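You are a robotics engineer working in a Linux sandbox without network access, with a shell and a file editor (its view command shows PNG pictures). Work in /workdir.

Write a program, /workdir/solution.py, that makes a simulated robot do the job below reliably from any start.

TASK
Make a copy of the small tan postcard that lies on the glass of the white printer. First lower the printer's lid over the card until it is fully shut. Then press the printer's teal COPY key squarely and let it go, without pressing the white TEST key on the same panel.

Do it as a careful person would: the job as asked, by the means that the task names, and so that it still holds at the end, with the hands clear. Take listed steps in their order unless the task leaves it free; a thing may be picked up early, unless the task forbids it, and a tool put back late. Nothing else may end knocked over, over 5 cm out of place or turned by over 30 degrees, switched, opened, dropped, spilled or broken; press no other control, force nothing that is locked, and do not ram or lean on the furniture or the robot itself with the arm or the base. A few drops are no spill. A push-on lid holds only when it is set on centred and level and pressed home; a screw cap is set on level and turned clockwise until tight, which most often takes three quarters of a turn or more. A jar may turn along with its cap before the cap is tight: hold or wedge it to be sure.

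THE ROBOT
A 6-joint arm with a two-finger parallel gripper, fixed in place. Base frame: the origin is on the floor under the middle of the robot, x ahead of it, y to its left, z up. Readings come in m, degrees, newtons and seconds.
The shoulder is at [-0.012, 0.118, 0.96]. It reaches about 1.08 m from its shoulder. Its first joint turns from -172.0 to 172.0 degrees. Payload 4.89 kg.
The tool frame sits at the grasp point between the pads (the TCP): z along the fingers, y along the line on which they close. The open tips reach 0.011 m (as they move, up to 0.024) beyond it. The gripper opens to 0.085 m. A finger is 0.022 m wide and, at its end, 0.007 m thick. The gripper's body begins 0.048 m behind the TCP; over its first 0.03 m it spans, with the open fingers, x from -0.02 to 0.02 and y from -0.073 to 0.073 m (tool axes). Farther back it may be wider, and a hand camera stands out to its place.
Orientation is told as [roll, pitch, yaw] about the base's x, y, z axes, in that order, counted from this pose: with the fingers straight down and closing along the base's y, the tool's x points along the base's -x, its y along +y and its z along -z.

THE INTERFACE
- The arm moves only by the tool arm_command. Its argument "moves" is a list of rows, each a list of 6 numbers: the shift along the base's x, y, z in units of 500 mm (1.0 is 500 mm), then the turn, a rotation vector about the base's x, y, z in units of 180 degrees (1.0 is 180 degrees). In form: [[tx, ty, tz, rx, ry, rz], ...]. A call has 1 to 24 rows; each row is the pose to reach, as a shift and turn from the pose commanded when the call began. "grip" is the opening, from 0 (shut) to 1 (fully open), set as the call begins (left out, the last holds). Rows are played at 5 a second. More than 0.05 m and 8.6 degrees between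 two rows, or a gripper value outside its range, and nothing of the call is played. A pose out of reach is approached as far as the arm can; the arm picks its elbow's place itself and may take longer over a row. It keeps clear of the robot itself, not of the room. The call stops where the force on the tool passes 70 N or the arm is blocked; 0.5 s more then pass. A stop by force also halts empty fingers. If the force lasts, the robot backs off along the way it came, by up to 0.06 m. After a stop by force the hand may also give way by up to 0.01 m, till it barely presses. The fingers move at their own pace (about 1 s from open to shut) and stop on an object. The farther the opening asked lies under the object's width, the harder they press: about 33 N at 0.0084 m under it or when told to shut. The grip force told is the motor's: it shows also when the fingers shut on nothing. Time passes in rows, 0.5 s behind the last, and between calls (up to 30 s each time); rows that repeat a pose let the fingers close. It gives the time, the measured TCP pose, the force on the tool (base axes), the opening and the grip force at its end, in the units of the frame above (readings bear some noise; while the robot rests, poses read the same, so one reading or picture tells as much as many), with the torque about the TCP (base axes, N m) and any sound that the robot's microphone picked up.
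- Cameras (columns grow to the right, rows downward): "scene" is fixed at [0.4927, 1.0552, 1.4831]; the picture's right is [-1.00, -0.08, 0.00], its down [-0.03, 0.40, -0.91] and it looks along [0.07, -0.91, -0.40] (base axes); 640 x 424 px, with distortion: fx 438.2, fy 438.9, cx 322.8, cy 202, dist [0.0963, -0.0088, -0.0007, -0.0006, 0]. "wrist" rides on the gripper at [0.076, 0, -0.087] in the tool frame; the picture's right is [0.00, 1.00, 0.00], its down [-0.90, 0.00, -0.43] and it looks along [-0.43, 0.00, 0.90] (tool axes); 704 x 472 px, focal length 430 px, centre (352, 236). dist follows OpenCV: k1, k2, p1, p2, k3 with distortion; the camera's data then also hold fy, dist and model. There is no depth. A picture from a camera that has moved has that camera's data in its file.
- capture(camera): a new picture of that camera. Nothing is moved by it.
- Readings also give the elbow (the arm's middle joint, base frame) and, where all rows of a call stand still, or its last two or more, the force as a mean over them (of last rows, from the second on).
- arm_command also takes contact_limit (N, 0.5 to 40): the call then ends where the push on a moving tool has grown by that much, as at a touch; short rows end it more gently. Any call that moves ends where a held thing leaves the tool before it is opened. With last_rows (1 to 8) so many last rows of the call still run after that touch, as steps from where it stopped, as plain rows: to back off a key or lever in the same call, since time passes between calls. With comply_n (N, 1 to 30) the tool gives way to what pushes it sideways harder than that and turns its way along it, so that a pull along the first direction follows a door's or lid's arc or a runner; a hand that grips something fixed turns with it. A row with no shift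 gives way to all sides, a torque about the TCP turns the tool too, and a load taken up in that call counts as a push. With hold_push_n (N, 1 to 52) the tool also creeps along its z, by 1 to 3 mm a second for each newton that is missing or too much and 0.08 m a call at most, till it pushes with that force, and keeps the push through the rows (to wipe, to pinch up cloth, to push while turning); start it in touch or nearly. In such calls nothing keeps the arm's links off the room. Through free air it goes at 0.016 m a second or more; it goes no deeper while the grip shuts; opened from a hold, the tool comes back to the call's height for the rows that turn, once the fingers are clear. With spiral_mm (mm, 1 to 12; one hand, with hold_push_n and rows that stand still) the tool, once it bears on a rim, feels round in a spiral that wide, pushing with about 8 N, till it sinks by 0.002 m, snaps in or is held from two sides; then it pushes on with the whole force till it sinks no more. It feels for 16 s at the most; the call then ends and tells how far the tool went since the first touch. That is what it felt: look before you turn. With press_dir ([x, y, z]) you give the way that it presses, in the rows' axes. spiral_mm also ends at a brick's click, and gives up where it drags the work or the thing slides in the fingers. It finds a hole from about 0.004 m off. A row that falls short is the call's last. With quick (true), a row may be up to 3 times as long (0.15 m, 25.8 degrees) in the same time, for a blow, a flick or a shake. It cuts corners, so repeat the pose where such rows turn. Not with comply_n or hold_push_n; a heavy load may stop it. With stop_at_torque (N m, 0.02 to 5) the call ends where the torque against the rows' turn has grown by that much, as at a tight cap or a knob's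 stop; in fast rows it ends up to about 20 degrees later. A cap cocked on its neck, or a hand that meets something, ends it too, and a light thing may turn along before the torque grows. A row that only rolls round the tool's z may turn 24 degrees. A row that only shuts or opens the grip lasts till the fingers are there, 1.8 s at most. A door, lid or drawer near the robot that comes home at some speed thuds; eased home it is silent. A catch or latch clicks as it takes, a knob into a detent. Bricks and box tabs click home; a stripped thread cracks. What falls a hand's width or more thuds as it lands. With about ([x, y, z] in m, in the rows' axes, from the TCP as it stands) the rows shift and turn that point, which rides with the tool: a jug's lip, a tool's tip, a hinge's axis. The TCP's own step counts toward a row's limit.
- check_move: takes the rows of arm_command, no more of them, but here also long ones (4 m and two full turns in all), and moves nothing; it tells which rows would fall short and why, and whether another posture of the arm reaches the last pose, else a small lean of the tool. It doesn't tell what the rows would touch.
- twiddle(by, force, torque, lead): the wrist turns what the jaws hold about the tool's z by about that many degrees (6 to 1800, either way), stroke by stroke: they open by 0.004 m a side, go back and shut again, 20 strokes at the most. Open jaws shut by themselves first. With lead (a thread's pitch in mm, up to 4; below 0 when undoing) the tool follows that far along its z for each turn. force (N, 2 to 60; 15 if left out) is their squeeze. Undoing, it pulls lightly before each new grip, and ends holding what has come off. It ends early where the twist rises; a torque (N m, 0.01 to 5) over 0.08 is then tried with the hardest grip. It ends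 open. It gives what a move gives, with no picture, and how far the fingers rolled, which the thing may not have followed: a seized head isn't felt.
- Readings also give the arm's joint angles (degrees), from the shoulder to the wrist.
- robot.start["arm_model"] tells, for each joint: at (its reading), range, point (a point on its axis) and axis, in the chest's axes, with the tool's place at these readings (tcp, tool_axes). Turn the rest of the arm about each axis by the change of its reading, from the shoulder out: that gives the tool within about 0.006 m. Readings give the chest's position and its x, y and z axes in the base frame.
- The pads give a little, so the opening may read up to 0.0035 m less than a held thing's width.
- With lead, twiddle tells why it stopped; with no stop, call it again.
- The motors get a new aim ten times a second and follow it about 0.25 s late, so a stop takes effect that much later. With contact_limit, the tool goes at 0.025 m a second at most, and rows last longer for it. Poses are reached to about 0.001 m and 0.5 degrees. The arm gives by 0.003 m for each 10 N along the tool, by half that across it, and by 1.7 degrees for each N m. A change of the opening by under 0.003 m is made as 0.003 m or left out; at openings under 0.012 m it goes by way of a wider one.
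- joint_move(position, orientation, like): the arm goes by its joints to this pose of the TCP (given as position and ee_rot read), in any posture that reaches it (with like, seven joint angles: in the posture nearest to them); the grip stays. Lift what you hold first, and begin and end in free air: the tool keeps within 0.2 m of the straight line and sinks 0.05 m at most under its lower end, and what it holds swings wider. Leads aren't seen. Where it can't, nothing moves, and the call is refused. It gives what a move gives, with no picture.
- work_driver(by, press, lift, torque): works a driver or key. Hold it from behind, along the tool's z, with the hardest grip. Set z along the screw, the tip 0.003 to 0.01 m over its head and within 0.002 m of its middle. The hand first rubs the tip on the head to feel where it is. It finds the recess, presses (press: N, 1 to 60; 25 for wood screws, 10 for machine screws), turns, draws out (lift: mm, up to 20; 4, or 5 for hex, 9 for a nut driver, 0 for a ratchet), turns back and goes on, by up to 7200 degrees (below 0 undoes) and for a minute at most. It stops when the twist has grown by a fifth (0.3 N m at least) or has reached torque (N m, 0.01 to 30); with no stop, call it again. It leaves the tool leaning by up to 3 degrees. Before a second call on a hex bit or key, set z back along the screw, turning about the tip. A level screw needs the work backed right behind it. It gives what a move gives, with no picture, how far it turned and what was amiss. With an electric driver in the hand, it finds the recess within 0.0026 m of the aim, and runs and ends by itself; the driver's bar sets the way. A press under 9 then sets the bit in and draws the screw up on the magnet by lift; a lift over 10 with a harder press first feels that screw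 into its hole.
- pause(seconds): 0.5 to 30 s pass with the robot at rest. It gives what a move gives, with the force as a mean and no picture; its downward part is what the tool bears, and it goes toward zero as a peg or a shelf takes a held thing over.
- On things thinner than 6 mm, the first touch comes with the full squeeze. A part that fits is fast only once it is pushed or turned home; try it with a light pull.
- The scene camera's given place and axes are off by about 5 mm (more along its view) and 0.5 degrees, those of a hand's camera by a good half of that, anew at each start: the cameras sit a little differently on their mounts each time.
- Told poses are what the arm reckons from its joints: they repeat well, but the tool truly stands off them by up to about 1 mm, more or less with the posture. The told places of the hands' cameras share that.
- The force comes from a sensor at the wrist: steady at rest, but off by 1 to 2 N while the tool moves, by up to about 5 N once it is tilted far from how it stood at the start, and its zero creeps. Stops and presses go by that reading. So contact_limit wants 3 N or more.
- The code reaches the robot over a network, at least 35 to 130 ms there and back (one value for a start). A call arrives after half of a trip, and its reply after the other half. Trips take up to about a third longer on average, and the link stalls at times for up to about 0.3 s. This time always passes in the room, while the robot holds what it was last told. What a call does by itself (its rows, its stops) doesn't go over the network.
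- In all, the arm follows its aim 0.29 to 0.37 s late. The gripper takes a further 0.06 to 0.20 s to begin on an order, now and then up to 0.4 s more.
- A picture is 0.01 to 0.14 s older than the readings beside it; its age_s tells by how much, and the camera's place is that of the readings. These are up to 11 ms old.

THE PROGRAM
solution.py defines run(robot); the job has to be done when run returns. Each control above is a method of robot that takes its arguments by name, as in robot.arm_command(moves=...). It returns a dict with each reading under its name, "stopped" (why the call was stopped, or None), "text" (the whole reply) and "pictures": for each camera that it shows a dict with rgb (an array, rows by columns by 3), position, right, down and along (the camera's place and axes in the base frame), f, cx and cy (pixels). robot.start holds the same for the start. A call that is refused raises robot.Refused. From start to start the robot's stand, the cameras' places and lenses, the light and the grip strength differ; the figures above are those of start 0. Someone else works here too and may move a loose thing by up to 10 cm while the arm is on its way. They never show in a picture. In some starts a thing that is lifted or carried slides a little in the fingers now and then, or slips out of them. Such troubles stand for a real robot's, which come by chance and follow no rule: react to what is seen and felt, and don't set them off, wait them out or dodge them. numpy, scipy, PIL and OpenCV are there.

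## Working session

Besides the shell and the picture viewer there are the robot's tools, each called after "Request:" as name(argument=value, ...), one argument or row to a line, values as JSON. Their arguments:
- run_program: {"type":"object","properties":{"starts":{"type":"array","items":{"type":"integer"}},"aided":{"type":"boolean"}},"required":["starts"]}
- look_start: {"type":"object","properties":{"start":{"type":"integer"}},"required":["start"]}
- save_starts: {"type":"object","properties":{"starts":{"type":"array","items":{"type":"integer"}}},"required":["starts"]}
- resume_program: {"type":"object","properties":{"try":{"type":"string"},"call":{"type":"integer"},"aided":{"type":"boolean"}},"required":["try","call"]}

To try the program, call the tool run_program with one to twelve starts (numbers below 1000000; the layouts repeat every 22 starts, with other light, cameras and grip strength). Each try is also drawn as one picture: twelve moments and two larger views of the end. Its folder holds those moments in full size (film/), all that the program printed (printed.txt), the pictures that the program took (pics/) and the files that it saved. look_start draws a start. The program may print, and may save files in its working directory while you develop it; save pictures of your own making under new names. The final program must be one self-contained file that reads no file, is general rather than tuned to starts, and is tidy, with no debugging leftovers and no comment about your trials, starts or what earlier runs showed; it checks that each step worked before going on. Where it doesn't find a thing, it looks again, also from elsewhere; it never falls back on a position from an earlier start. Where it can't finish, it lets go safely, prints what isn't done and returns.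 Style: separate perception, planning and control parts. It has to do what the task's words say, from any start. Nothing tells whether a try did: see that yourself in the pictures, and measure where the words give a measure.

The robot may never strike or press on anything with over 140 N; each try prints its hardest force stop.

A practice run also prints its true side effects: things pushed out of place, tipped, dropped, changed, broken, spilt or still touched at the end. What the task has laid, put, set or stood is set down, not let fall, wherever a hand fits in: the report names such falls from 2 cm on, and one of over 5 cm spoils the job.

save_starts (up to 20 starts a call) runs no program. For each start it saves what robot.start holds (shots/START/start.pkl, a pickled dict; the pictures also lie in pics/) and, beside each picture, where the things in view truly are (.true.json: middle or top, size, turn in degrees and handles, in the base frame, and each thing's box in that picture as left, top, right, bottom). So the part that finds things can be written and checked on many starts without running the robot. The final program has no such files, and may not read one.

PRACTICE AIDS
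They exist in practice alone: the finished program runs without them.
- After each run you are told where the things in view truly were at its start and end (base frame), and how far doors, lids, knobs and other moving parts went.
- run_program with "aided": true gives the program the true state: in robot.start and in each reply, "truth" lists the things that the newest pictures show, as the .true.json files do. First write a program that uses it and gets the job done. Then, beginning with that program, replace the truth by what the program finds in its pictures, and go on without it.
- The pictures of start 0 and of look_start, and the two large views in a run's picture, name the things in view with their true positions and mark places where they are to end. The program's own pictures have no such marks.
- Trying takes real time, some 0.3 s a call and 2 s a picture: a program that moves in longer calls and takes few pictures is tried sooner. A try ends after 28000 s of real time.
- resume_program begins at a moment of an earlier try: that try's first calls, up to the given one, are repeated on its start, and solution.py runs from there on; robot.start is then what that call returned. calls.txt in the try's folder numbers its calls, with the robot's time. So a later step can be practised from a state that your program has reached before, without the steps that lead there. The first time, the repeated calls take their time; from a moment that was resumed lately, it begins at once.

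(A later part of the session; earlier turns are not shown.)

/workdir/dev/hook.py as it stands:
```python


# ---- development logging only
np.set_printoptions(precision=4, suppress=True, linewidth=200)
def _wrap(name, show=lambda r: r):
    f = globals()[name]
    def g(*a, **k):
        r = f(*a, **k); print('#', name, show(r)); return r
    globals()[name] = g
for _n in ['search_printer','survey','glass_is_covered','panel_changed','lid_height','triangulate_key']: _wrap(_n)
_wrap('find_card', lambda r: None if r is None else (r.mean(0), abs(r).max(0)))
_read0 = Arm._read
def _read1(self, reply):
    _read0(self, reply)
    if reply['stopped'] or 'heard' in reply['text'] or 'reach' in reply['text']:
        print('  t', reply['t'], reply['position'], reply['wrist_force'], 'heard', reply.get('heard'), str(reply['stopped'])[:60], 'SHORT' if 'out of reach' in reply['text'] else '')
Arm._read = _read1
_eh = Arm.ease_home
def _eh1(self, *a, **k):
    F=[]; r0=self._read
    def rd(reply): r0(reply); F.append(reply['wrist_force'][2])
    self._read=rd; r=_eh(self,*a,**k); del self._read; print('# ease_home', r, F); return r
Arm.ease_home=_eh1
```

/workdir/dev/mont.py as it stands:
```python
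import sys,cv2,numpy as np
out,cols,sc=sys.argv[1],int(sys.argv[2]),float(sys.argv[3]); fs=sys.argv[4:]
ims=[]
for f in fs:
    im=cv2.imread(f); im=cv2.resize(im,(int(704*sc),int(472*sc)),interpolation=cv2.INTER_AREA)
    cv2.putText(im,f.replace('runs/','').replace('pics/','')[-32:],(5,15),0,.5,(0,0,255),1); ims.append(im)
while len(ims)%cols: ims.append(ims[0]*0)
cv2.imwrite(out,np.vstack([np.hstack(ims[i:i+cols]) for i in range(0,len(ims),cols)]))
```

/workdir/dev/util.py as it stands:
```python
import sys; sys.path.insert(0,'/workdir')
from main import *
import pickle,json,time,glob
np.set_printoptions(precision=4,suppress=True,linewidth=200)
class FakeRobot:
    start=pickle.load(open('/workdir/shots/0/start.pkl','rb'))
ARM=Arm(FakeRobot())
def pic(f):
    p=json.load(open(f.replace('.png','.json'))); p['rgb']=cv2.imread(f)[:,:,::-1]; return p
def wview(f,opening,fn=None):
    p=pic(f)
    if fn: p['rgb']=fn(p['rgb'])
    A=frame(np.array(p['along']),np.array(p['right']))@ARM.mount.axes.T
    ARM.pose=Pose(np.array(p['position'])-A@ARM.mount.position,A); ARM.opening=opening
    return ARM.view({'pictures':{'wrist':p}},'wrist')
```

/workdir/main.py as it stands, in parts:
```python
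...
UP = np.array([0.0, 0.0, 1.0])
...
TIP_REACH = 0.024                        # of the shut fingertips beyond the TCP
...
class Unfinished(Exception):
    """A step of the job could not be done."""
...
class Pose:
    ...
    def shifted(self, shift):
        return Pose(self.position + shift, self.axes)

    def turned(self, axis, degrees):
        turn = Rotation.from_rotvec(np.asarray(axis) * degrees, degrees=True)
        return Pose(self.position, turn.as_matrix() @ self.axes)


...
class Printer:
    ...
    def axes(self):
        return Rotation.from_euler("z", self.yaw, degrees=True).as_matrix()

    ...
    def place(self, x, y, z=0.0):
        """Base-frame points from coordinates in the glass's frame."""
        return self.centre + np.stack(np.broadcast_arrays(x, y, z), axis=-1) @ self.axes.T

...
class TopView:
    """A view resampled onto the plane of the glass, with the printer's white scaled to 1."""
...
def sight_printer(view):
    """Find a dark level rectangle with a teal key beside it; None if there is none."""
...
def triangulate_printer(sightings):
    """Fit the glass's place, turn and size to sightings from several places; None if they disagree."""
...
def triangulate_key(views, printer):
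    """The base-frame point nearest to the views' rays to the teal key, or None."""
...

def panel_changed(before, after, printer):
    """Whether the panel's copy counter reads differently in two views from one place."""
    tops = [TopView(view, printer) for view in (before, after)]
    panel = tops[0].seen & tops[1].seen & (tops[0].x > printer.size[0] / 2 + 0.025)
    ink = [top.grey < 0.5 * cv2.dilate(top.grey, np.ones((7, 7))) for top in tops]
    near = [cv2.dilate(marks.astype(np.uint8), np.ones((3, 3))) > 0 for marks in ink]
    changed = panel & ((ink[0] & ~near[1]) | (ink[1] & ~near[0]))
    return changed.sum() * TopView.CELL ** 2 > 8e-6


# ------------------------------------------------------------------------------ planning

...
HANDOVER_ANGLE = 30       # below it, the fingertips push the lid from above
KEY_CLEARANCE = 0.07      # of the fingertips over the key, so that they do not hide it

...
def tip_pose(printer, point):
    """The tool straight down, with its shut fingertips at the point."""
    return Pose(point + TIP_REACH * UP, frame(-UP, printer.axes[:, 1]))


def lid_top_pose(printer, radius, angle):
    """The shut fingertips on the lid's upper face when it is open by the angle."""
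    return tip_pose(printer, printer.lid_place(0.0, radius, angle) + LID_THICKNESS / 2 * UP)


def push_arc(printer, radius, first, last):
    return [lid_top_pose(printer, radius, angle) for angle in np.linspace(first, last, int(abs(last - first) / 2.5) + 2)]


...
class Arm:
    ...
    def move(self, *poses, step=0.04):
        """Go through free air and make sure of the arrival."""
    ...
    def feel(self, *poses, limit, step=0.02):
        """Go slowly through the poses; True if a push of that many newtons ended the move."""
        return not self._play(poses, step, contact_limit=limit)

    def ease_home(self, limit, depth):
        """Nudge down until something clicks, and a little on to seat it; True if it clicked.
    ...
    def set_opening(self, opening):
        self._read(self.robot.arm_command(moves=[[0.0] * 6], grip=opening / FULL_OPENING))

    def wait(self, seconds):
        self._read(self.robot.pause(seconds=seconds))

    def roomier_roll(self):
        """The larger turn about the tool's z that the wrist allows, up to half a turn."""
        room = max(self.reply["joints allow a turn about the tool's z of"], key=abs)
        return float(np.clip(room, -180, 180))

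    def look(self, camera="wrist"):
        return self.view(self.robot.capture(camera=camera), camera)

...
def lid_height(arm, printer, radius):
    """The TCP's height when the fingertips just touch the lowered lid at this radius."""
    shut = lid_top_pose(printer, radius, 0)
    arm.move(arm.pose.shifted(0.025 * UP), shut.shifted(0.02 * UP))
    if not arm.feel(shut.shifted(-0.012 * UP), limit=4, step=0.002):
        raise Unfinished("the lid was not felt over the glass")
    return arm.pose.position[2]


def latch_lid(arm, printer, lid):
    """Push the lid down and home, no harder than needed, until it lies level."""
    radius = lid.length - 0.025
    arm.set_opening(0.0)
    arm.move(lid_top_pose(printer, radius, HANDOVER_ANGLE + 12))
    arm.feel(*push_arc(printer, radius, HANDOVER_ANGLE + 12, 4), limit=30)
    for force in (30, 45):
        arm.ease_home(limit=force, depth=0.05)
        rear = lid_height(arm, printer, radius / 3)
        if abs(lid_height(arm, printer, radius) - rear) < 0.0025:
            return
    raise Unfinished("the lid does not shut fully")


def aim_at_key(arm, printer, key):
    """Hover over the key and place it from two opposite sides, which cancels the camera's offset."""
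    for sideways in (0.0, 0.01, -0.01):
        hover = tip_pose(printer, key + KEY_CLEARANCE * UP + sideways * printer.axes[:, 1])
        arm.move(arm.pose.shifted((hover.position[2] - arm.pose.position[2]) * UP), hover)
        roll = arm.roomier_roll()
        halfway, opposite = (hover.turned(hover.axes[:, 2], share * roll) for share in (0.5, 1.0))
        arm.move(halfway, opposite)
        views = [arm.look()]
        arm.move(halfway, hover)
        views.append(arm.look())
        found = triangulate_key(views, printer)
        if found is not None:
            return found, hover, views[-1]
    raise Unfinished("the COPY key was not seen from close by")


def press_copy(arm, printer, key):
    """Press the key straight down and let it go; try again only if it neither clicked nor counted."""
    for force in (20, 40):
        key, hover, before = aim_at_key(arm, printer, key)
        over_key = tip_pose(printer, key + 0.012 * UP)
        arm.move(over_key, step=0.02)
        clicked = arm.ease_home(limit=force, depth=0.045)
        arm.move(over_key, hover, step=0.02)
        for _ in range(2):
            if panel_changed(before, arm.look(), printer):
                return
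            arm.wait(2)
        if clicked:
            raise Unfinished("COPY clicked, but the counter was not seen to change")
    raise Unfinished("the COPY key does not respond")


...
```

Request:
run_program(
  starts=[3,4,5,6,7,8],
)

```text
start 3: the program ran to its end; ended at 98 s after 51 calls; force stops 0; side effects: none; picture: runs/011_start3/film.png
truly, at the start (base frame, m): printer lid middle [0.808, 0.171, 1.005], turned to 85.0 degrees (shut 0.0, open 85.0); printer copy key middle [0.806, 0.46, 0.868], slid to -0.0 (shut 0.0, open 0.002); printer test page key middle [0.834, 0.432, 0.868], slid to -0.0 (shut 0.0, open 0.002)
truly, at the end (base frame, m): printer lid middle [0.724, 0.256, 0.875], turned to -0.0 degrees (shut 0.0, open 85.0); printer copy key middle [0.806, 0.46, 0.868], slid to -0.0 (shut 0.0, open 0.002); printer test page key middle [0.834, 0.432, 0.868], slid to -0.0 (shut 0.0, open 0.002); printer middle [0.776, 0.25, 0.835], turned -135.0 degrees; printer ink door middle [0.785, 0.474, 0.795], turned to 0.1 degrees (shut 0.0, open 70.0); printer paper stack middle [0.893, 0.133, 0.887], turned -135.0 degrees; phone charging pad cord middle [1.031, 0.233, 0.955]; phone charging pad plug middle [1.007, 0.149, 1.166], turned -135.0 degrees
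truly, parts that move: printer lid turns from 0 (shut) to 85 (open) degrees: 85 at the start, -0 to 85 on the way, -0 at the end; printer copy key slides from 0 (shut) to 2 (open) mm: -0 at the start, -0 to 2.5 on the way, -0 at the end; printer test page key slides from 0 (shut) to 2 (open) mm: -0 at the start, -0 to -0 on the way, -0 at the end; printer ink door turns from 0 (shut) to 70 (open) degrees: 0 at the start, 0 to 0.1 on the way, 0.1 at the end; upper filing drawer slides from 0 (shut) to 317 (open) mm: 0 at the start, 0 to 0 on the way, 0 at the end
# search_printer Printer(centre=array([0.7273, 0.2452, 0.8688]), yaw=np.float64(44.70248229378319), size=array([0.2894, 0.2155]))
# triangulate_key [0.8043 0.4607 0.8643]
# survey (Printer(centre=array([0.7275, 0.252 , 0.8629]), yaw=np.float64(45.127185779761334), size=array([0.2866, 0.2118])), Lid(angle=84.0, length=0.26781233160882023), array([0.8043, 0.4607, 0.8643]))
# find_card (array([ 0.0017, -0.0044]), array([0.0397, 0.0549]))
# glass_is_covered True
  t 55.1 [0.645, 0.334, 0.905] [-0.2, 0.1, 0.9] heard click None 
# ease_home True [0.7, 1.7, 3.8, 4.2, 6.5, 8.5, 9.8, 11.7, 0.9, 8.8]
  t 64.2 [0.7597, 0.2202, 0.905] [0.4, 0.2, 1.0] heard None stopped in row 12: the force on the tool changed by as much  
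# lid_height 0.905
  t 69.1 [0.6446, 0.3339, 0.9051] [0.3, -0.1, 0.6] heard None stopped in row 12: the force on the tool changed by as much  
# lid_height 0.9051
# triangulate_key [0.8068 0.4611 0.8618]
  t 91.9 [0.8068, 0.4609, 0.8926] [0.3, 0.6, 2.4] heard click None 
# ease_home True [-0.3, 0.0, 1.4, 2.4, 8.1]
# panel_changed True
Done: the lid is shut over the card and COPY was pressed once.

start 4: the program ran to its end; ended at 116 s after 64 calls; force stops 0; side effects: none; picture: runs/011_start4/film.png
truly, at the start (base frame, m): printer lid middle [0.773, 0.136, 1.005], turned to 85.0 degrees (shut 0.0, open 85.0); printer copy key middle [0.771, 0.425, 0.868], slid to -0.0 (shut 0.0, open 0.002); printer test page key middle [0.799, 0.396, 0.868], slid to -0.0 (shut 0.0, open 0.002)
truly, at the end (base frame, m): printer lid middle [0.689, 0.22, 0.875], turned to -0.0 degrees (shut 0.0, open 85.0); printer copy key middle [0.771, 0.425, 0.868], slid to -0.0 (shut 0.0, open 0.002); printer test page key middle [0.799, 0.396, 0.868], slid to -0.0 (shut 0.0, open 0.002); printer middle [0.74, 0.215, 0.835], turned -135.0 degrees; printer ink door middle [0.75, 0.439, 0.795], turned to 0.1 degrees (shut 0.0, open 70.0); printer paper stack middle [0.857, 0.098, 0.886], turned -135.0 degrees; phone charging pad plug middle [0.972, 0.113, 1.166], turned -135.0 degrees; phone charging pad cord middle [0.996, 0.198, 0.955]
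truly, parts that move: printer lid turns from 0 (shut) to 85 (open) degrees: 85 at the start, -0 to 85 on the way, -0 at the end; printer copy key slides from 0 (shut) to 2 (open) mm: -0 at the start, -0 to 2.5 on the way, -0 at the end; printer test page key slides from 0 (shut) to 2 (open) mm: -0 at the start, -0 to -0 on the way, -0 at the end; printer ink door turns from 0 (shut) to 70 (open) degrees: 0 at the start, 0 to 0.1 on the way, 0.1 at the end; upper filing drawer slides from 0 (shut) to 317 (open) mm: 0 at the start, 0 to 0 on the way, 0 at the end
# search_printer Printer(centre=array([0.7009, 0.2173, 0.8684]), yaw=np.float64(45.30321743746907), size=array([0.29 , 0.215]))
# triangulate_key [0.7706 0.4201 0.8668]
# survey (Printer(centre=array([0.6923, 0.2109, 0.8661]), yaw=np.float64(44.94936495451121), size=array([0.2873, 0.2121])), Lid(angle=83.0, length=0.2720772559831585), array([0.7706, 0.4201, 0.8668]))
# find_card (array([ 0.0084, -0.    ]), array([0.0474, 0.051 ]))
# glass_is_covered True
  t 59.3 [0.6077, 0.2961, 0.9042] [0.3, 0.1, 1.0] heard click None 
# ease_home True [0.8, 0.7, 0.8, 0.6, 1.2, 3.5, 4.4, 6.0, 8.3, 10.5, 11.2, 1.0, 9.4]
  t 67.2 [0.7231, 0.1801, 0.9041] [0.7, 0.7, 1.1] heard None stopped in row 14: the force on the tool changed by as much  
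# lid_height 0.9041
  t 72.4 [0.607, 0.2965, 0.904] [0.4, 0.8, 0.9] heard None stopped in row 13: the force on the tool changed by as much  
# lid_height 0.904
# triangulate_key [0.7706 0.4244 0.8746]
  t 109.5 [0.7699, 0.4242, 0.891] [0.2, -0.1, 3.9] heard click None 
# ease_home True [0.3, 0.4, 0.3, 0.5, 0.0, 0.4, 0.4, 0.5, 0.6, 0.3, 0.5, 1.1, 3.1, 3.9, 10.5]
# panel_changed True
Done: the lid is shut over the card and COPY was pressed once.

start 5: the program ran to its end; ended at 107 s after 60 calls; force stops 0; side effects: none; picture: runs/011_start5/film.png
truly, at the start (base frame, m): printer lid middle [0.808, 0.1, 1.005], turned to 85.0 degrees (shut 0.0, open 85.0); printer copy key middle [0.806, 0.389, 0.868], slid to -0.0 (shut 0.0, open 0.002); printer test page key middle [0.834, 0.361, 0.868], slid to -0.0 (shut 0.0, open 0.002)
truly, at the end (base frame, m): printer lid middle [0.724, 0.185, 0.875], turned to -0.0 degrees (shut 0.0, open 85.0); printer copy key middle [0.806, 0.389, 0.868], slid to -0.0 (shut 0.0, open 0.002); printer test page key middle [0.834, 0.361, 0.868], slid to -0.0 (shut 0.0, open 0.002); printer middle [0.776, 0.179, 0.835], turned -135.0 degrees; printer ink door middle [0.785, 0.403, 0.795], turned to 0.1 degrees (shut 0.0, open 70.0); printer paper stack middle [0.893, 0.062, 0.886], turned -135.0 degrees; phone charging pad cord middle [1.031, 0.163, 0.955]; phone charging pad plug middle [1.007, 0.078, 1.166], turned -135.0 degrees
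truly, parts that move: printer lid turns from 0 (shut) to 85 (open) degrees: 85 at the start, -0 to 85 on the way, -0 at the end; printer copy key slides from 0 (shut) to 2 (open) mm: -0 at the start, -0 to 2.5 on the way, -0 at the end; printer test page key slides from 0 (shut) to 2 (open) mm: -0 at the start, -0 to -0 on the way, -0 at the end; printer ink door turns from 0 (shut) to 70 (open) degrees: 0 at the start, 0 to 0.1 on the way, 0.1 at the end; upper filing drawer slides from 0 (shut) to 317 (open) mm: 0 at the start, 0 to 0 on the way, 0 at the end
# search_printer Printer(centre=array([0.7489, 0.1834, 0.8575]), yaw=np.float64(44.968830167243226), size=array([0.2925, 0.2131]))
# triangulate_key [0.8063 0.3884 0.8668]
# survey (Printer(centre=array([0.7284, 0.1795, 0.8661]), yaw=np.float64(45.014146840201256), size=array([0.287 , 0.2122])), Lid(angle=85.0, length=0.2641742559914265), array([0.8063, 0.3884, 0.8668]))
# find_card (array([0.0035, 0.0014]), array([0.0425, 0.0519]))
# glass_is_covered True
  t 58.0 [0.6487, 0.2594, 0.9046] [-1.5, -0.4, 2.2] heard click None 
# ease_home True [-0.1, -0.1, 0.0, 0.5, 1.4, 3.2, 4.1, 6.3, 8.4, 10.1, 12.3, 2.2, 9.3]
  t 65.6 [0.7607, 0.1468, 0.9047] [-0.3, -0.1, 0.2] heard None stopped in row 14: the force on the tool changed by as much  
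# lid_height 0.9047
  t 70.4 [0.6487, 0.2597, 0.9047] [-0.5, -0.3, 1.4] heard None stopped in row 13: the force on the tool changed by as much  
# lid_height 0.9047
# triangulate_key [0.8052 0.3897 0.8708]
  t 100.9 [0.8048, 0.3896, 0.8922] [-0.4, 0.0, 1.1] heard click None 
# ease_home True [0.5, 0.1, -0.2, -0.6, 0.2, 0.1, -0.1, -0.2, 0.9, 1.1, 5.5]
# panel_changed True
Done: the lid is shut over the card and COPY was pressed once.

start 6: the program ran to its end; ended at 104 s after 60 calls; force stops 0; side effects: none; picture: runs/011_start6/film.png
truly, at the start (base frame, m): printer lid middle [0.808, 0.171, 1.005], turned to 85.0 degrees (shut 0.0, open 85.0); printer copy key middle [0.806, 0.46, 0.868], slid to -0.0 (shut 0.0, open 0.002); printer test page key middle [0.834, 0.432, 0.868], slid to -0.0 (shut 0.0, open 0.002)
truly, at the end (base frame, m): printer lid middle [0.724, 0.256, 0.875], turned to -0.0 degrees (shut 0.0, open 85.0); printer copy key middle [0.806, 0.46, 0.868], slid to -0.0 (shut 0.0, open 0.002); printer test page key middle [0.834, 0.432, 0.868], slid to -0.0 (shut 0.0, open 0.002); printer middle [0.776, 0.25, 0.835], turned -135.0 degrees; printer ink door middle [0.785, 0.474, 0.795], turned to 0.1 degrees (shut 0.0, open 70.0); printer paper stack middle [0.893, 0.133, 0.887], turned -135.0 degrees; phone charging pad plug middle [1.007, 0.149, 1.166], turned -135.0 degrees; phone charging pad cord middle [1.031, 0.233, 0.955]
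truly, parts that move: printer lid turns from 0 (shut) to 85 (open) degrees: 85 at the start, -0 to 85 on the way, -0 at the end; printer copy key slides from 0 (shut) to 2 (open) mm: -0 at the start, -0 to 2.5 on the way, -0 at the end; printer test page key slides from 0 (shut) to 2 (open) mm: -0 at the start, -0 to -0 on the way, -0 at the end; printer ink door turns from 0 (shut) to 70 (open) degrees: 0 at the start, 0 to 0.1 on the way, 0.1 at the end; upper filing drawer slides from 0 (shut) to 317 (open) mm: 0 at the start, 0 to 0 on the way, 0 at the end
# search_printer Printer(centre=array([0.7454, 0.2527, 0.8601]), yaw=np.float64(45.12843200945275), size=array([0.2901, 0.2149]))
# triangulate_key [0.8077 0.4561 0.8683]
# survey (Printer(centre=array([0.7288, 0.2477, 0.867 ]), yaw=np.float64(44.598213730492766), size=array([0.2871, 0.2124])), Lid(angle=84.0, length=0.26843656944991473), array([0.8077, 0.4561, 0.8683]))
# find_card (array([0.007 , 0.0003]), array([0.0455, 0.0508]))
# glass_is_covered True
  t 56.1 [0.6478, 0.33, 0.9064] [-0.2, -0.1, -0.1] heard click None 
# ease_home True [0.4, 0.4, 0.5, 0.1, 1.2, 2.8, 4.2, 6.1, 7.2, 8.5, -0.1, 6.0]
  t 63.5 [0.7605, 0.216, 0.9056] [0.2, 0.0, 0.5] heard None stopped in row 13: the force on the tool changed by as much  
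# lid_height 0.9056
  t 68.5 [0.6467, 0.331, 0.9057] [-0.3, 0.0, 0.3] heard None stopped in row 13: the force on the tool changed by as much  
# lid_height 0.9057
# triangulate_key [0.8065 0.4594 0.8716]
  t 97.8 [0.8066, 0.4587, 0.8928] [0.1, -0.4, 2.3] heard click None 
# ease_home True [-0.1, 0.2, -0.1, 0.0, -0.2, -0.2, 0.0, 0.5, 1.3, 2.3, 8.0]
# panel_changed True
Done: the lid is shut over the card and COPY was pressed once.

start 7: the program ran to its end; ended at 110 s after 57 calls; force stops 0; side effects: none; picture: runs/011_start7/film.png
truly, at the start (base frame, m): printer lid middle [0.773, 0.135, 1.005], turned to 85.0 degrees (shut 0.0, open 85.0); printer copy key middle [0.771, 0.424, 0.868], slid to -0.0 (shut 0.0, open 0.002); printer test page key middle [0.799, 0.396, 0.868], slid to -0.0 (shut 0.0, open 0.002)
truly, at the end (base frame, m): printer lid middle [0.689, 0.22, 0.875], turned to -0.0 degrees (shut 0.0, open 85.0); printer copy key middle [0.771, 0.424, 0.868], slid to -0.0 (shut 0.0, open 0.002); printer test page key middle [0.799, 0.396, 0.868], slid to -0.0 (shut 0.0, open 0.002); printer middle [0.74, 0.214, 0.835], turned -135.0 degrees; printer ink door middle [0.75, 0.438, 0.795], turned to 0.1 degrees (shut 0.0, open 70.0); printer paper stack middle [0.857, 0.097, 0.886], turned -135.0 degrees; phone charging pad cord middle [0.996, 0.198, 0.955]
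truly, parts that move: printer lid turns from 0 (shut) to 85 (open) degrees: 85 at the start, -0 to 85 on the way, -0 at the end; printer copy key slides from 0 (shut) to 2 (open) mm: -0 at the start, -0 to 2.5 on the way, -0 at the end; printer test page key slides from 0 (shut) to 2 (open) mm: -0 at the start, -0 to -0 on the way, -0 at the end; printer ink door turns from 0 (shut) to 70 (open) degrees: 0 at the start, 0 to 0.1 on the way, 0.1 at the end; upper filing drawer slides from 0 (shut) to 317 (open) mm: 0 at the start, 0 to 0 on the way, 0 at the end
# search_printer Printer(centre=array([0.7045, 0.2073, 0.8582]), yaw=np.float64(44.570003901336804), size=array([0.2902, 0.2149]))
# triangulate_key [0.7697 0.4199 0.8657]
# survey (Printer(centre=array([0.6905, 0.2122, 0.8666]), yaw=np.float64(44.68628563170747), size=array([0.2861, 0.2116])), Lid(angle=83.0, length=0.2695858025231677), array([0.7697, 0.4199, 0.8657]))
# find_card (array([ 0.0065, -0.0038]), array([0.044 , 0.0538]))
# glass_is_covered True
  t 58.4 [0.6074, 0.2969, 0.9077] [-0.5, -0.3, 0.6] heard click None 
# ease_home True [0.5, 0.2, 0.3, 0.7, 1.6, 3.3, 4.2, 5.9, 6.9, 0.6, 3.1]
  t 66.5 [0.7213, 0.1812, 0.9052] [0.0, 0.1, 0.3] heard None stopped in row 14: the force on the tool changed by as much  
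# lid_height 0.9052
  t 71.9 [0.6072, 0.2972, 0.9049] [-0.5, -0.1, 0.9] heard None stopped in row 14: the force on the tool changed by as much  
# lid_height 0.9049
# triangulate_key [0.7706 0.4246 0.8673]
  t 103.0 [0.7712, 0.425, 0.8919] [-0.6, 0.2, 3.7] heard click None 
# ease_home True [0.3, 0.0, 0.1, 0.1, 0.1, 0.2, 1.9, 2.7, 3.7, 10.0]
# panel_changed True
Done: the lid is shut over the card and COPY was pressed once.

start 8: the program ran to its end; ended at 116 s after 65 calls; force stops 0; side effects: none; picture: runs/011_start8/film.png
truly, at the start (base frame, m): printer lid middle [0.808, 0.1, 1.005], turned to 85.0 degrees (shut 0.0, open 85.0); printer copy key middle [0.806, 0.389, 0.868], slid to -0.0 (shut 0.0, open 0.002); printer test page key middle [0.834, 0.361, 0.868], slid to -0.0 (shut 0.0, open 0.002)
truly, at the end (base frame, m): printer lid middle [0.724, 0.185, 0.875], turned to -0.0 degrees (shut 0.0, open 85.0); printer copy key middle [0.806, 0.389, 0.868], slid to -0.0 (shut 0.0, open 0.002); printer test page key middle [0.834, 0.361, 0.868], slid to -0.0 (shut 0.0, open 0.002); printer middle [0.776, 0.179, 0.835], turned -135.0 degrees; printer ink door middle [0.785, 0.403, 0.795], turned to 0.1 degrees (shut 0.0, open 70.0); printer paper stack middle [0.893, 0.062, 0.886], turned -135.0 degrees; phone charging pad plug middle [1.007, 0.078, 1.166], turned -135.0 degrees; phone charging pad cord middle [1.031, 0.162, 0.955]
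truly, parts that move: printer lid turns from 0 (shut) to 85 (open) degrees: 85 at the start, -0 to 85 on the way, -0 at the end; printer copy key slides from 0 (shut) to 2 (open) mm: -0 at the start, -0 to 2.5 on the way, -0 at the end; printer test page key slides from 0 (shut) to 2 (open) mm: -0 at the start, -0 to -0 on the way, -0 at the end; printer ink door turns from 0 (shut) to 70 (open) degrees: 0 at the start, 0 to 0.1 on the way, 0.1 at the end; upper filing drawer slides from 0 (shut) to 317 (open) mm: 0 at the start, 0 to 0 on the way, 0 at the end
# search_printer Printer(centre=array([0.7269, 0.1746, 0.8734]), yaw=np.float64(45.41975331813677), size=array([0.2918, 0.2137]))
# triangulate_key [0.8099 0.3867 0.8696]
# survey (Printer(centre=array([0.733 , 0.1788, 0.869 ]), yaw=np.float64(45.068922810319094), size=array([0.2853, 0.2112])), Lid(angle=83.0, length=0.2691852480308473), array([0.8099, 0.3867, 0.8696]))
# find_card (array([0.0054, 0.0024]), array([0.0434, 0.0524]))
# glass_is_covered True
  t 59.6 [0.6495, 0.2613, 0.9052] [0.3, 0.7, 0.6] heard click None 
# ease_home True [1.4, 1.5, 1.0, 1.5, 1.4, 1.1, 2.9, 4.9, 6.5, 8.7, 11.2, 11.9, 0.6, 9.0]
  t 67.4 [0.7644, 0.1478, 0.9049] [1.1, -0.3, 1.5] heard None stopped in row 14: the force on the tool changed by as much  
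# lid_height 0.9049
  t 73.0 [0.6489, 0.2619, 0.905] [1.3, 0.9, 1.0] heard None stopped in row 15: the force on the tool changed by as much  
# lid_height 0.905
# triangulate_key [0.8069 0.3898 0.8753]
  t 109.4 [0.8066, 0.3893, 0.8918] [0.2, 0.6, 4.0] heard click None 
# ease_home True [0.8, 0.7, 1.0, 0.5, 0.7, 0.9, 1.0, 0.5, 1.0, 0.9, 0.5, 1.3, 3.0, 4.0, 10.5]
# panel_changed True
Done: the lid is shut over the card and COPY was pressed once.
```

View /workdir/runs/011_start8/film.png

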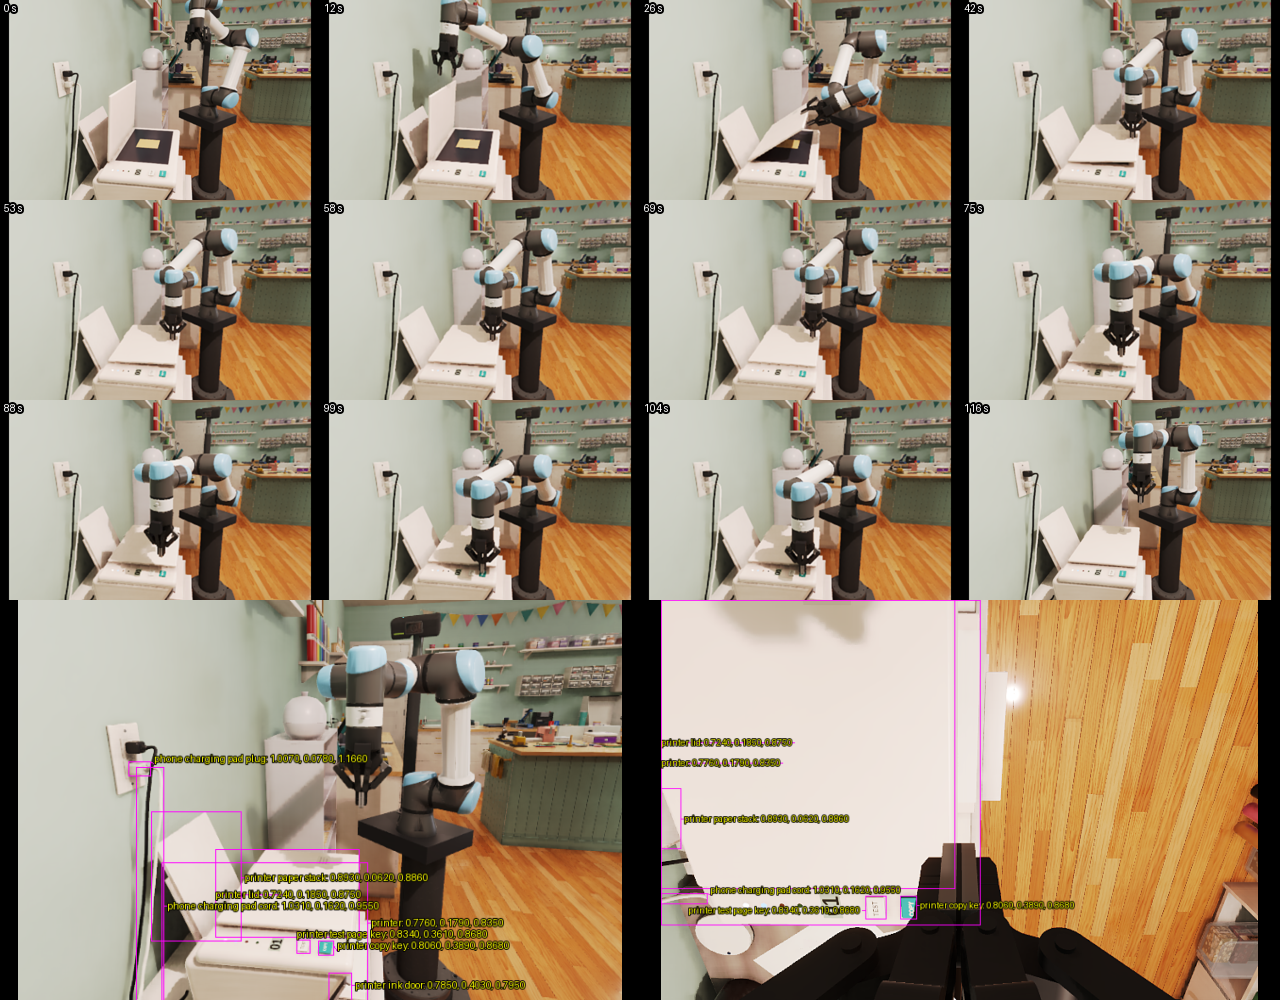

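```bash
cd /workdir; python3 dev/mont.py dev/z.png 3 .6 $(for d in runs/011_start*; do ls $d/pics/*wrist.png | tail -1; done); for d in runs/011_start8; do ls $d/pics/*wrist.png; done
```

```text
runs/011_start8/pics/000_wrist.png
runs/011_start8/pics/004_wrist.png
runs/011_start8/pics/008_wrist.png
runs/011_start8/pics/010_wrist.png
runs/011_start8/pics/020_wrist.png
runs/011_start8/pics/054_wrist.png
runs/011_start8/pics/058_wrist.png
runs/011_start8/pics/081_wrist.png
```

View /workdir/dev/z.png

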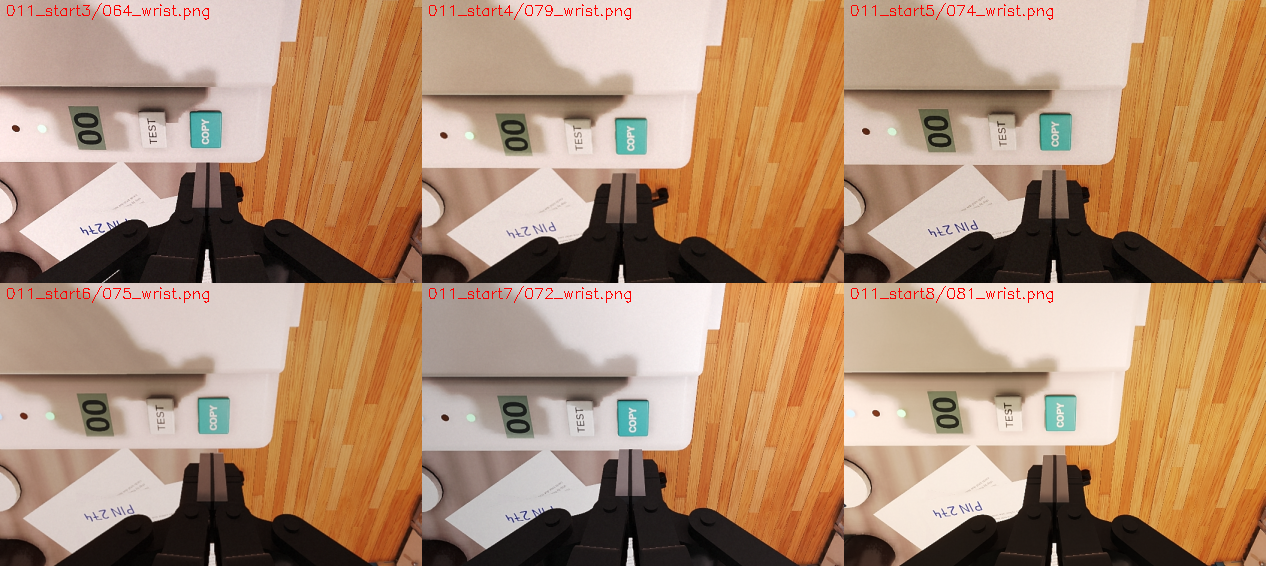

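```bash
cd /workdir; tail -8 runs/011_start8/calls.txt; cat dev/base.py > solution.py; cat >> solution.py <<'E'
def run(robot):
    for i in range(9):
        robot.capture(camera='wrist'); o=robot.pause(seconds=0.7 if i<6 else 4); print(o['t'],o.get('heard'))
E
```

```text
58 106.7 s arm_command
59 108.0 s arm_command
60 109.4 s arm_command
61 110.9 s arm_command
62 112.5 s arm_command
63 113.4 s arm_command
64 113.5 s capture
65 115.9 s arm_command
```

Request:
resume_program(
  try="011_start8",
  call=63,
)

```text
start 8: the program ran to its end; ended at 135 s after 18 calls; force stops 0; side effects: none; picture: runs/012_start8/film.png
truly, at the start (base frame, m): printer lid middle [0.808, 0.1, 1.005], turned to 85.0 degrees (shut 0.0, open 85.0); printer copy key middle [0.806, 0.389, 0.868], slid to -0.0 (shut 0.0, open 0.002); printer test page key middle [0.834, 0.361, 0.868], slid to -0.0 (shut 0.0, open 0.002)
truly, at the end (base frame, m): printer lid middle [0.724, 0.185, 0.875], turned to -0.0 degrees (shut 0.0, open 85.0); printer copy key middle [0.806, 0.389, 0.868], slid to -0.0 (shut 0.0, open 0.002); printer test page key middle [0.834, 0.361, 0.868], slid to -0.0 (shut 0.0, open 0.002); printer ink door middle [0.785, 0.403, 0.795], turned to 0.1 degrees (shut 0.0, open 70.0); printer middle [0.776, 0.179, 0.835], turned -135.0 degrees; phone charging pad cord middle [1.031, 0.162, 0.955]; printer cord middle [1.032, 0.136, 0.931]; printer paper stack middle [0.893, 0.062, 0.886], turned -135.0 degrees; price list middle [1.082, 0.495, 0.75], its own corners [[0.953, 0.374, 0.75], [1.167, 0.34, 0.75], [1.21, 0.616, 0.75], [0.997, 0.65, 0.749]], 100% lying open; order form middle [1.078, 0.548, 0.751], its own corners [[0.914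, 0.484, 0.75], [1.099, 0.373, 0.751], [1.243, 0.612, 0.751], [1.058, 0.723, 0.749]], 100% lying open; phone charging pad middle [1.138, 0.276, 0.756], turned 135.0 degrees; design sketch middle [1.124, 0.537, 0.751], its own corners [[0.948, 0.552, 0.75], [1.066, 0.371, 0.751], [1.3, 0.523, 0.75], [1.182, 0.704, 0.75]], 100% lying open; phone charging pad plug middle [1.007, 0.078, 1.166], turned -135.0 degrees; printer plug middle [1.007, 0.078, 1.206], turned -135.0 degrees
truly, parts that move: printer lid turns from 0 (shut) to 85 (open) degrees: 85 at the start, -0 to 85 on the way, -0 at the end; printer copy key slides from 0 (shut) to 2 (open) mm: -0 at the start, -0 to 2.5 on the way, -0 at the end; printer test page key slides from 0 (shut) to 2 (open) mm: -0 at the start, -0 to -0 on the way, -0 at the end; printer ink door turns from 0 (shut) to 70 (open) degrees: 0 at the start, 0 to 0.1 on the way, 0.1 at the end; upper filing drawer slides from 0 (shut) to 317 (open) mm: 0 at the start, 0 to 0 on the way, 0 at the end
114.8 None
116.1 None
117.4 None
118.7 None
120.0 None
121.4 None
126.0 None
130.6 None
135.2 None
```

```bash
cd /workdir; python3 - <<'E'
import cv2,glob,numpy as np
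fs=sorted(glob.glob('/workdir/runs/012_start8/pics/*wrist.png')); print([f[-13:] for f in fs])
cv2.imwrite('dev/z.png',np.vstack([np.hstack([cv2.imread(f)[150:290,0:420] for f in fs[-9:][r*3:r*3+3]]) for r in range(3)]))
E
```

```text
['082_wrist.png', '084_wrist.png', '086_wrist.png', '089_wrist.png', '091_wrist.png', '093_wrist.png', '095_wrist.png', '098_wrist.png', '100_wrist.png']
```

View /workdir/dev/z.png

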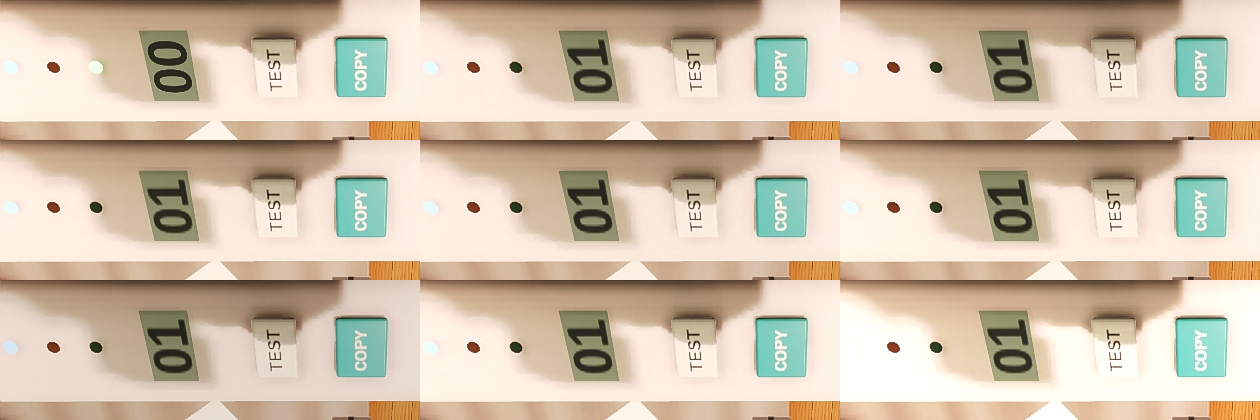

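```bash
cd /workdir; python3 - <<'E'
s=open('main.py').read()
def rep(a,b):
    global s
    assert s.count(a)==1,a
    s=s.replace(a,b)
a=s.index('def panel_changed('); b=s.index('# ------------------------------------------------------------------------------ planning')
s=s[:a]+'''def digit_strokes(top):
    """The dark strokes that are too long to be lamps, and all that lies near anything dark."""
    ground = cv2.morphologyEx(top.grey, cv2.MORPH_CLOSE, np.ones((7, 7)))
    _, labels, boxes, _ = cv2.connectedComponentsWithStats((top.grey < 0.6 * ground).astype(np.uint8))
    long = boxes[:, [cv2.CC_STAT_WIDTH, cv2.CC_STAT_HEIGHT]].max(axis=1) * top.CELL > 0.01
    near_dark = cv2.dilate((top.grey < 0.75 * ground).astype(np.uint8), np.ones((3, 3))) > 0
    return long[labels] & (labels > 0), near_dark


def counter_changed(before, after, printer, key):
    """Whether the copy counter, in line behind the key, differs between two views from one place."""
    old, new = TopView(before, printer), TopView(after, printer)
    key_x, key_y, _ = (key - printer.centre) @ printer.axes
    strip = old.seen & new.seen & (abs(old.x - key_x) < 0.014) & (old.y < key_y - 0.02)
    (old_strokes, near_old), (new_strokes, near_new) = digit_strokes(old), digit_strokes(new)
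    changed = strip & ((old_strokes & ~near_new) | (new_strokes & ~near_old))
    return changed.sum() * TopView.CELL ** 2 > 8e-6


'''+s[b:]
a=s.index('def latch_lid('); b=s.index('def run(robot)')
s=s[:a]+'''def latch_lid(arm, printer, lid):
    """Push the lid down and home until it lies level; returns the height of its top."""
    radius, clear = lid.length - 0.025, HANDOVER_ANGLE + 12
    arm.set_opening(0.0)
    arm.move(lid_top_pose(printer, radius, clear))
    arm.feel(*push_arc(printer, radius, clear, CATCH_ANGLE), limit=30)
    for force in (30, 45):
        arm.ease_home(limit=force, depth=0.055)
        rear, front = lid_height(arm, printer, radius / 3), lid_height(arm, printer, radius)
        if abs(front - rear) < 0.0025:
            return front
    raise Unfinished("the lid does not shut fully")


def aim_at_key(arm, printer, key):
    """Hover over the key and place it from two opposite sides, which cancels the camera's offset."""
    for shift in ((0.0, 0.0, 0.0), (0.0, 0.015, 0.015), (0.0, -0.015, 0.015)):
        hover = tip_pose(printer, key + KEY_CLEARANCE * UP + printer.axes @ shift)
        arm.move(arm.pose.shifted((hover.position[2] - arm.pose.position[2]) * UP), hover)
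        roll = arm.roomier_roll()
        halfway, opposite = (hover.turned(hover.axes[:, 2], share * roll) for share in (0.5, 1.0))
        arm.move(halfway, opposite)
        views = [arm.look()]
        arm.move(halfway, hover)
        views.append(arm.look())
        found = triangulate_key(views, printer)
        if found is not None:
            return found, hover, views[-1]
    raise Unfinished("the COPY key was not seen from close by")


def press_copy(arm, printer, key, lid_top):
    """Press the key squarely, let it go and await the copy; again only if it neither clicked nor counted."""
    for force in (20, 40):
        key, hover, before = aim_at_key(arm, printer, key)
        over_key = tip_pose(printer, np.array([key[0], key[1], max(key[2] + 0.006, lid_top - 0.003)]))
        arm.move(over_key, step=0.015)
        clicked = arm.ease_home(limit=force, depth=0.045)
        arm.move(over_key, hover, step=0.02)
        for _ in range(4):
            arm.wait(3)
            if counter_changed(before, arm.look(), printer, key):
                return
        if clicked:
            raise Unfinished("COPY clicked, but the counter was not seen to change")
    raise Unfinished("the COPY key does not respond")


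'''+s[b:]
rep('''    """The TCP's height when the fingertips just touch the lowered lid at this radius."""''','''    """Feel the height of the lowered lid's top at this distance from the hinge."""''')
rep("    return arm.pose.position[2]\n","    return arm.pose.position[2] - TIP_REACH\n")
rep('''        latch_lid(arm, printer, lid)
''','''        lid_top = latch_lid(arm, printer, lid)
''')
rep("        press_copy(arm, printer, key)\n","        press_copy(arm, printer, key, lid_top)\n")
rep('''KEY_CLEARANCE =''','''CATCH_ANGLE = 5.5         # below it, the catch may take hold and the tool only creeps
KEY_CLEARANCE =''')
open('main.py','w').write(s)
h=open('dev/hook.py').read().replace('panel_changed','counter_changed'); open('dev/hook.py','w').write(h)
E
cat > dev/t3.py <<'E'
from util import *
import main
def area(before,after,printer,key):
    old, new = TopView(before, printer), TopView(after, printer)
    key_x, key_y, _ = (key - printer.centre) @ printer.axes
    strip = old.seen & new.seen & (abs(old.x - key_x) < 0.014) & (old.y < key_y - 0.02)
    (old_strokes, near_old), (new_strokes, near_new) = digit_strokes(old), digit_strokes(new)
    return int((strip & ((old_strokes & ~near_new) | (new_strokes & ~near_old))).sum())
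def geom(d):
    fs=sorted(glob.glob(d+'/pics/*wrist.png'))
    S=[sight_printer(wview(f,.085)) for f in fs[1:3]]; P=triangulate_printer(S)
    return fs,P,triangulate_key([wview(f,0) for f in fs[4+1:4+3]],P)
if __name__=='__main__':
  for d in sorted(glob.glob('/workdir/runs/011*')):
    fs,P,k=geom(d); print(d,area(wview(fs[6],0),wview(fs[7],0),P,k))
  print([area(wview(fs[6],0),wview(f,0),P,k) for f in sorted(glob.glob('/workdir/runs/012_start8/pics/*wrist.png'))])
E
cd dev; python3 t3.py; cd ..; cat main.py dev/hook.py > solution.py
```

```text
/workdir/runs/011_start3 0
/workdir/runs/011_start4 0
/workdir/runs/011_start5 0
/workdir/runs/011_start6 0
/workdir/runs/011_start7 0
/workdir/runs/011_start8 0
[0, 73, 73, 73, 73, 73, 73, 73, 73]
```

Request:
save_starts(
  starts=[40,41,42,43,44,45,46,47,48,49,50,51,52,53,54,55,56,57,58,59],
)

```text
shots/40: start.pkl, pics/000_scene.true.json, pics/000_wrist.true.json
shots/41: start.pkl, pics/000_scene.true.json, pics/000_wrist.true.json
shots/42: start.pkl, pics/000_scene.true.json, pics/000_wrist.true.json
shots/43: start.pkl, pics/000_scene.true.json, pics/000_wrist.true.json
shots/44: start.pkl, pics/000_scene.true.json, pics/000_wrist.true.json
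shots/45: start.pkl, pics/000_scene.true.json, pics/000_wrist.true.json
shots/46: start.pkl, pics/000_scene.true.json, pics/000_wrist.true.json
shots/47: start.pkl, pics/000_scene.true.json, pics/000_wrist.true.json
shots/48: start.pkl, pics/000_scene.true.json, pics/000_wrist.true.json
shots/49: start.pkl, pics/000_scene.true.json, pics/000_wrist.true.json
shots/50: start.pkl, pics/000_scene.true.json, pics/000_wrist.true.json
shots/51: start.pkl, pics/000_scene.true.json, pics/000_wrist.true.json
shots/52: start.pkl, pics/000_scene.true.json, pics/000_wrist.true.json
shots/53: start.pkl, pics/000_scene.true.json, pics/000_wrist.true.json
shots/54: start.pkl, pics/000_scene.true.json, pics/000_wrist.true.json
shots/55: start.pkl, pics/000_scene.true.json, pics/000_wrist.true.json
shots/56: start.pkl, pics/000_scene.true.json, pics/000_wrist.true.json
shots/57: start.pkl, pics/000_scene.true.json, pics/000_wrist.true.json
shots/58: start.pkl, pics/000_scene.true.json, pics/000_wrist.true.json
shots/59: start.pkl, pics/000_scene.true.json, pics/000_wrist.true.json
```

Request:
save_starts(
  starts=[60,61,62,63,64,65,66,67,68,69,70,71,72,73,74,75,76,77,78,79],
)

```text
shots/60: start.pkl, pics/000_scene.true.json, pics/000_wrist.true.json
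shots/61: start.pkl, pics/000_scene.true.json, pics/000_wrist.true.json
shots/62: start.pkl, pics/000_scene.true.json, pics/000_wrist.true.json
shots/63: start.pkl, pics/000_scene.true.json, pics/000_wrist.true.json
shots/64: start.pkl, pics/000_scene.true.json, pics/000_wrist.true.json
shots/65: start.pkl, pics/000_scene.true.json, pics/000_wrist.true.json
shots/66: start.pkl, pics/000_scene.true.json, pics/000_wrist.true.json
shots/67: start.pkl, pics/000_scene.true.json, pics/000_wrist.true.json
shots/68: start.pkl, pics/000_scene.true.json, pics/000_wrist.true.json
shots/69: start.pkl, pics/000_scene.true.json, pics/000_wrist.true.json
shots/70: start.pkl, pics/000_scene.true.json, pics/000_wrist.true.json
shots/71: start.pkl, pics/000_scene.true.json, pics/000_wrist.true.json
shots/72: start.pkl, pics/000_scene.true.json, pics/000_wrist.true.json
shots/73: start.pkl, pics/000_scene.true.json, pics/000_wrist.true.json
shots/74: start.pkl, pics/000_scene.true.json, pics/000_wrist.true.json
shots/75: start.pkl, pics/000_scene.true.json, pics/000_wrist.true.json
shots/76: start.pkl, pics/000_scene.true.json, pics/000_wrist.true.json
shots/77: start.pkl, pics/000_scene.true.json, pics/000_wrist.true.json
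shots/78: start.pkl, pics/000_scene.true.json, pics/000_wrist.true.json
shots/79: start.pkl, pics/000_scene.true.json, pics/000_wrist.true.json
```

Request:
save_starts(
  starts=[80,81,82,83,84,85,86,87,88,89,90,91,92,93,94,95,96,97,98,99],
)

```text
shots/80: start.pkl, pics/000_scene.true.json, pics/000_wrist.true.json
shots/81: start.pkl, pics/000_scene.true.json, pics/000_wrist.true.json
shots/82: start.pkl, pics/000_scene.true.json, pics/000_wrist.true.json
shots/83: start.pkl, pics/000_scene.true.json, pics/000_wrist.true.json
shots/84: start.pkl, pics/000_scene.true.json, pics/000_wrist.true.json
shots/85: start.pkl, pics/000_scene.true.json, pics/000_wrist.true.json
shots/86: start.pkl, pics/000_scene.true.json, pics/000_wrist.true.json
shots/87: start.pkl, pics/000_scene.true.json, pics/000_wrist.true.json
shots/88: start.pkl, pics/000_scene.true.json, pics/000_wrist.true.json
shots/89: start.pkl, pics/000_scene.true.json, pics/000_wrist.true.json
shots/90: start.pkl, pics/000_scene.true.json, pics/000_wrist.true.json
shots/91: start.pkl, pics/000_scene.true.json, pics/000_wrist.true.json
shots/92: start.pkl, pics/000_scene.true.json, pics/000_wrist.true.json
shots/93: start.pkl, pics/000_scene.true.json, pics/000_wrist.true.json
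shots/94: start.pkl, pics/000_scene.true.json, pics/000_wrist.true.json
shots/95: start.pkl, pics/000_scene.true.json, pics/000_wrist.true.json
shots/96: start.pkl, pics/000_scene.true.json, pics/000_wrist.true.json
shots/97: start.pkl, pics/000_scene.true.json, pics/000_wrist.true.json
shots/98: start.pkl, pics/000_scene.true.json, pics/000_wrist.true.json
shots/99: start.pkl, pics/000_scene.true.json, pics/000_wrist.true.json
```

Request:
save_starts(
  starts=[100,101,102,103,104,105,106,107,108,109,110,111,112,113,114,115,116,117,118,119],
)

```text
shots/100: start.pkl, pics/000_scene.true.json, pics/000_wrist.true.json
shots/101: start.pkl, pics/000_scene.true.json, pics/000_wrist.true.json
shots/102: start.pkl, pics/000_scene.true.json, pics/000_wrist.true.json
shots/103: start.pkl, pics/000_scene.true.json, pics/000_wrist.true.json
shots/104: start.pkl, pics/000_scene.true.json, pics/000_wrist.true.json
shots/105: start.pkl, pics/000_scene.true.json, pics/000_wrist.true.json
shots/106: start.pkl, pics/000_scene.true.json, pics/000_wrist.true.json
shots/107: start.pkl, pics/000_scene.true.json, pics/000_wrist.true.json
shots/108: start.pkl, pics/000_scene.true.json, pics/000_wrist.true.json
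shots/109: start.pkl, pics/000_scene.true.json, pics/000_wrist.true.json
shots/110: start.pkl, pics/000_scene.true.json, pics/000_wrist.true.json
shots/111: start.pkl, pics/000_scene.true.json, pics/000_wrist.true.json
shots/112: start.pkl, pics/000_scene.true.json, pics/000_wrist.true.json
shots/113: start.pkl, pics/000_scene.true.json, pics/000_wrist.true.json
shots/114: start.pkl, pics/000_scene.true.json, pics/000_wrist.true.json
shots/115: start.pkl, pics/000_scene.true.json, pics/000_wrist.true.json
shots/116: start.pkl, pics/000_scene.true.json, pics/000_wrist.true.json
shots/117: start.pkl, pics/000_scene.true.json, pics/000_wrist.true.json
shots/118: start.pkl, pics/000_scene.true.json, pics/000_wrist.true.json
shots/119: start.pkl, pics/000_scene.true.json, pics/000_wrist.true.json
```

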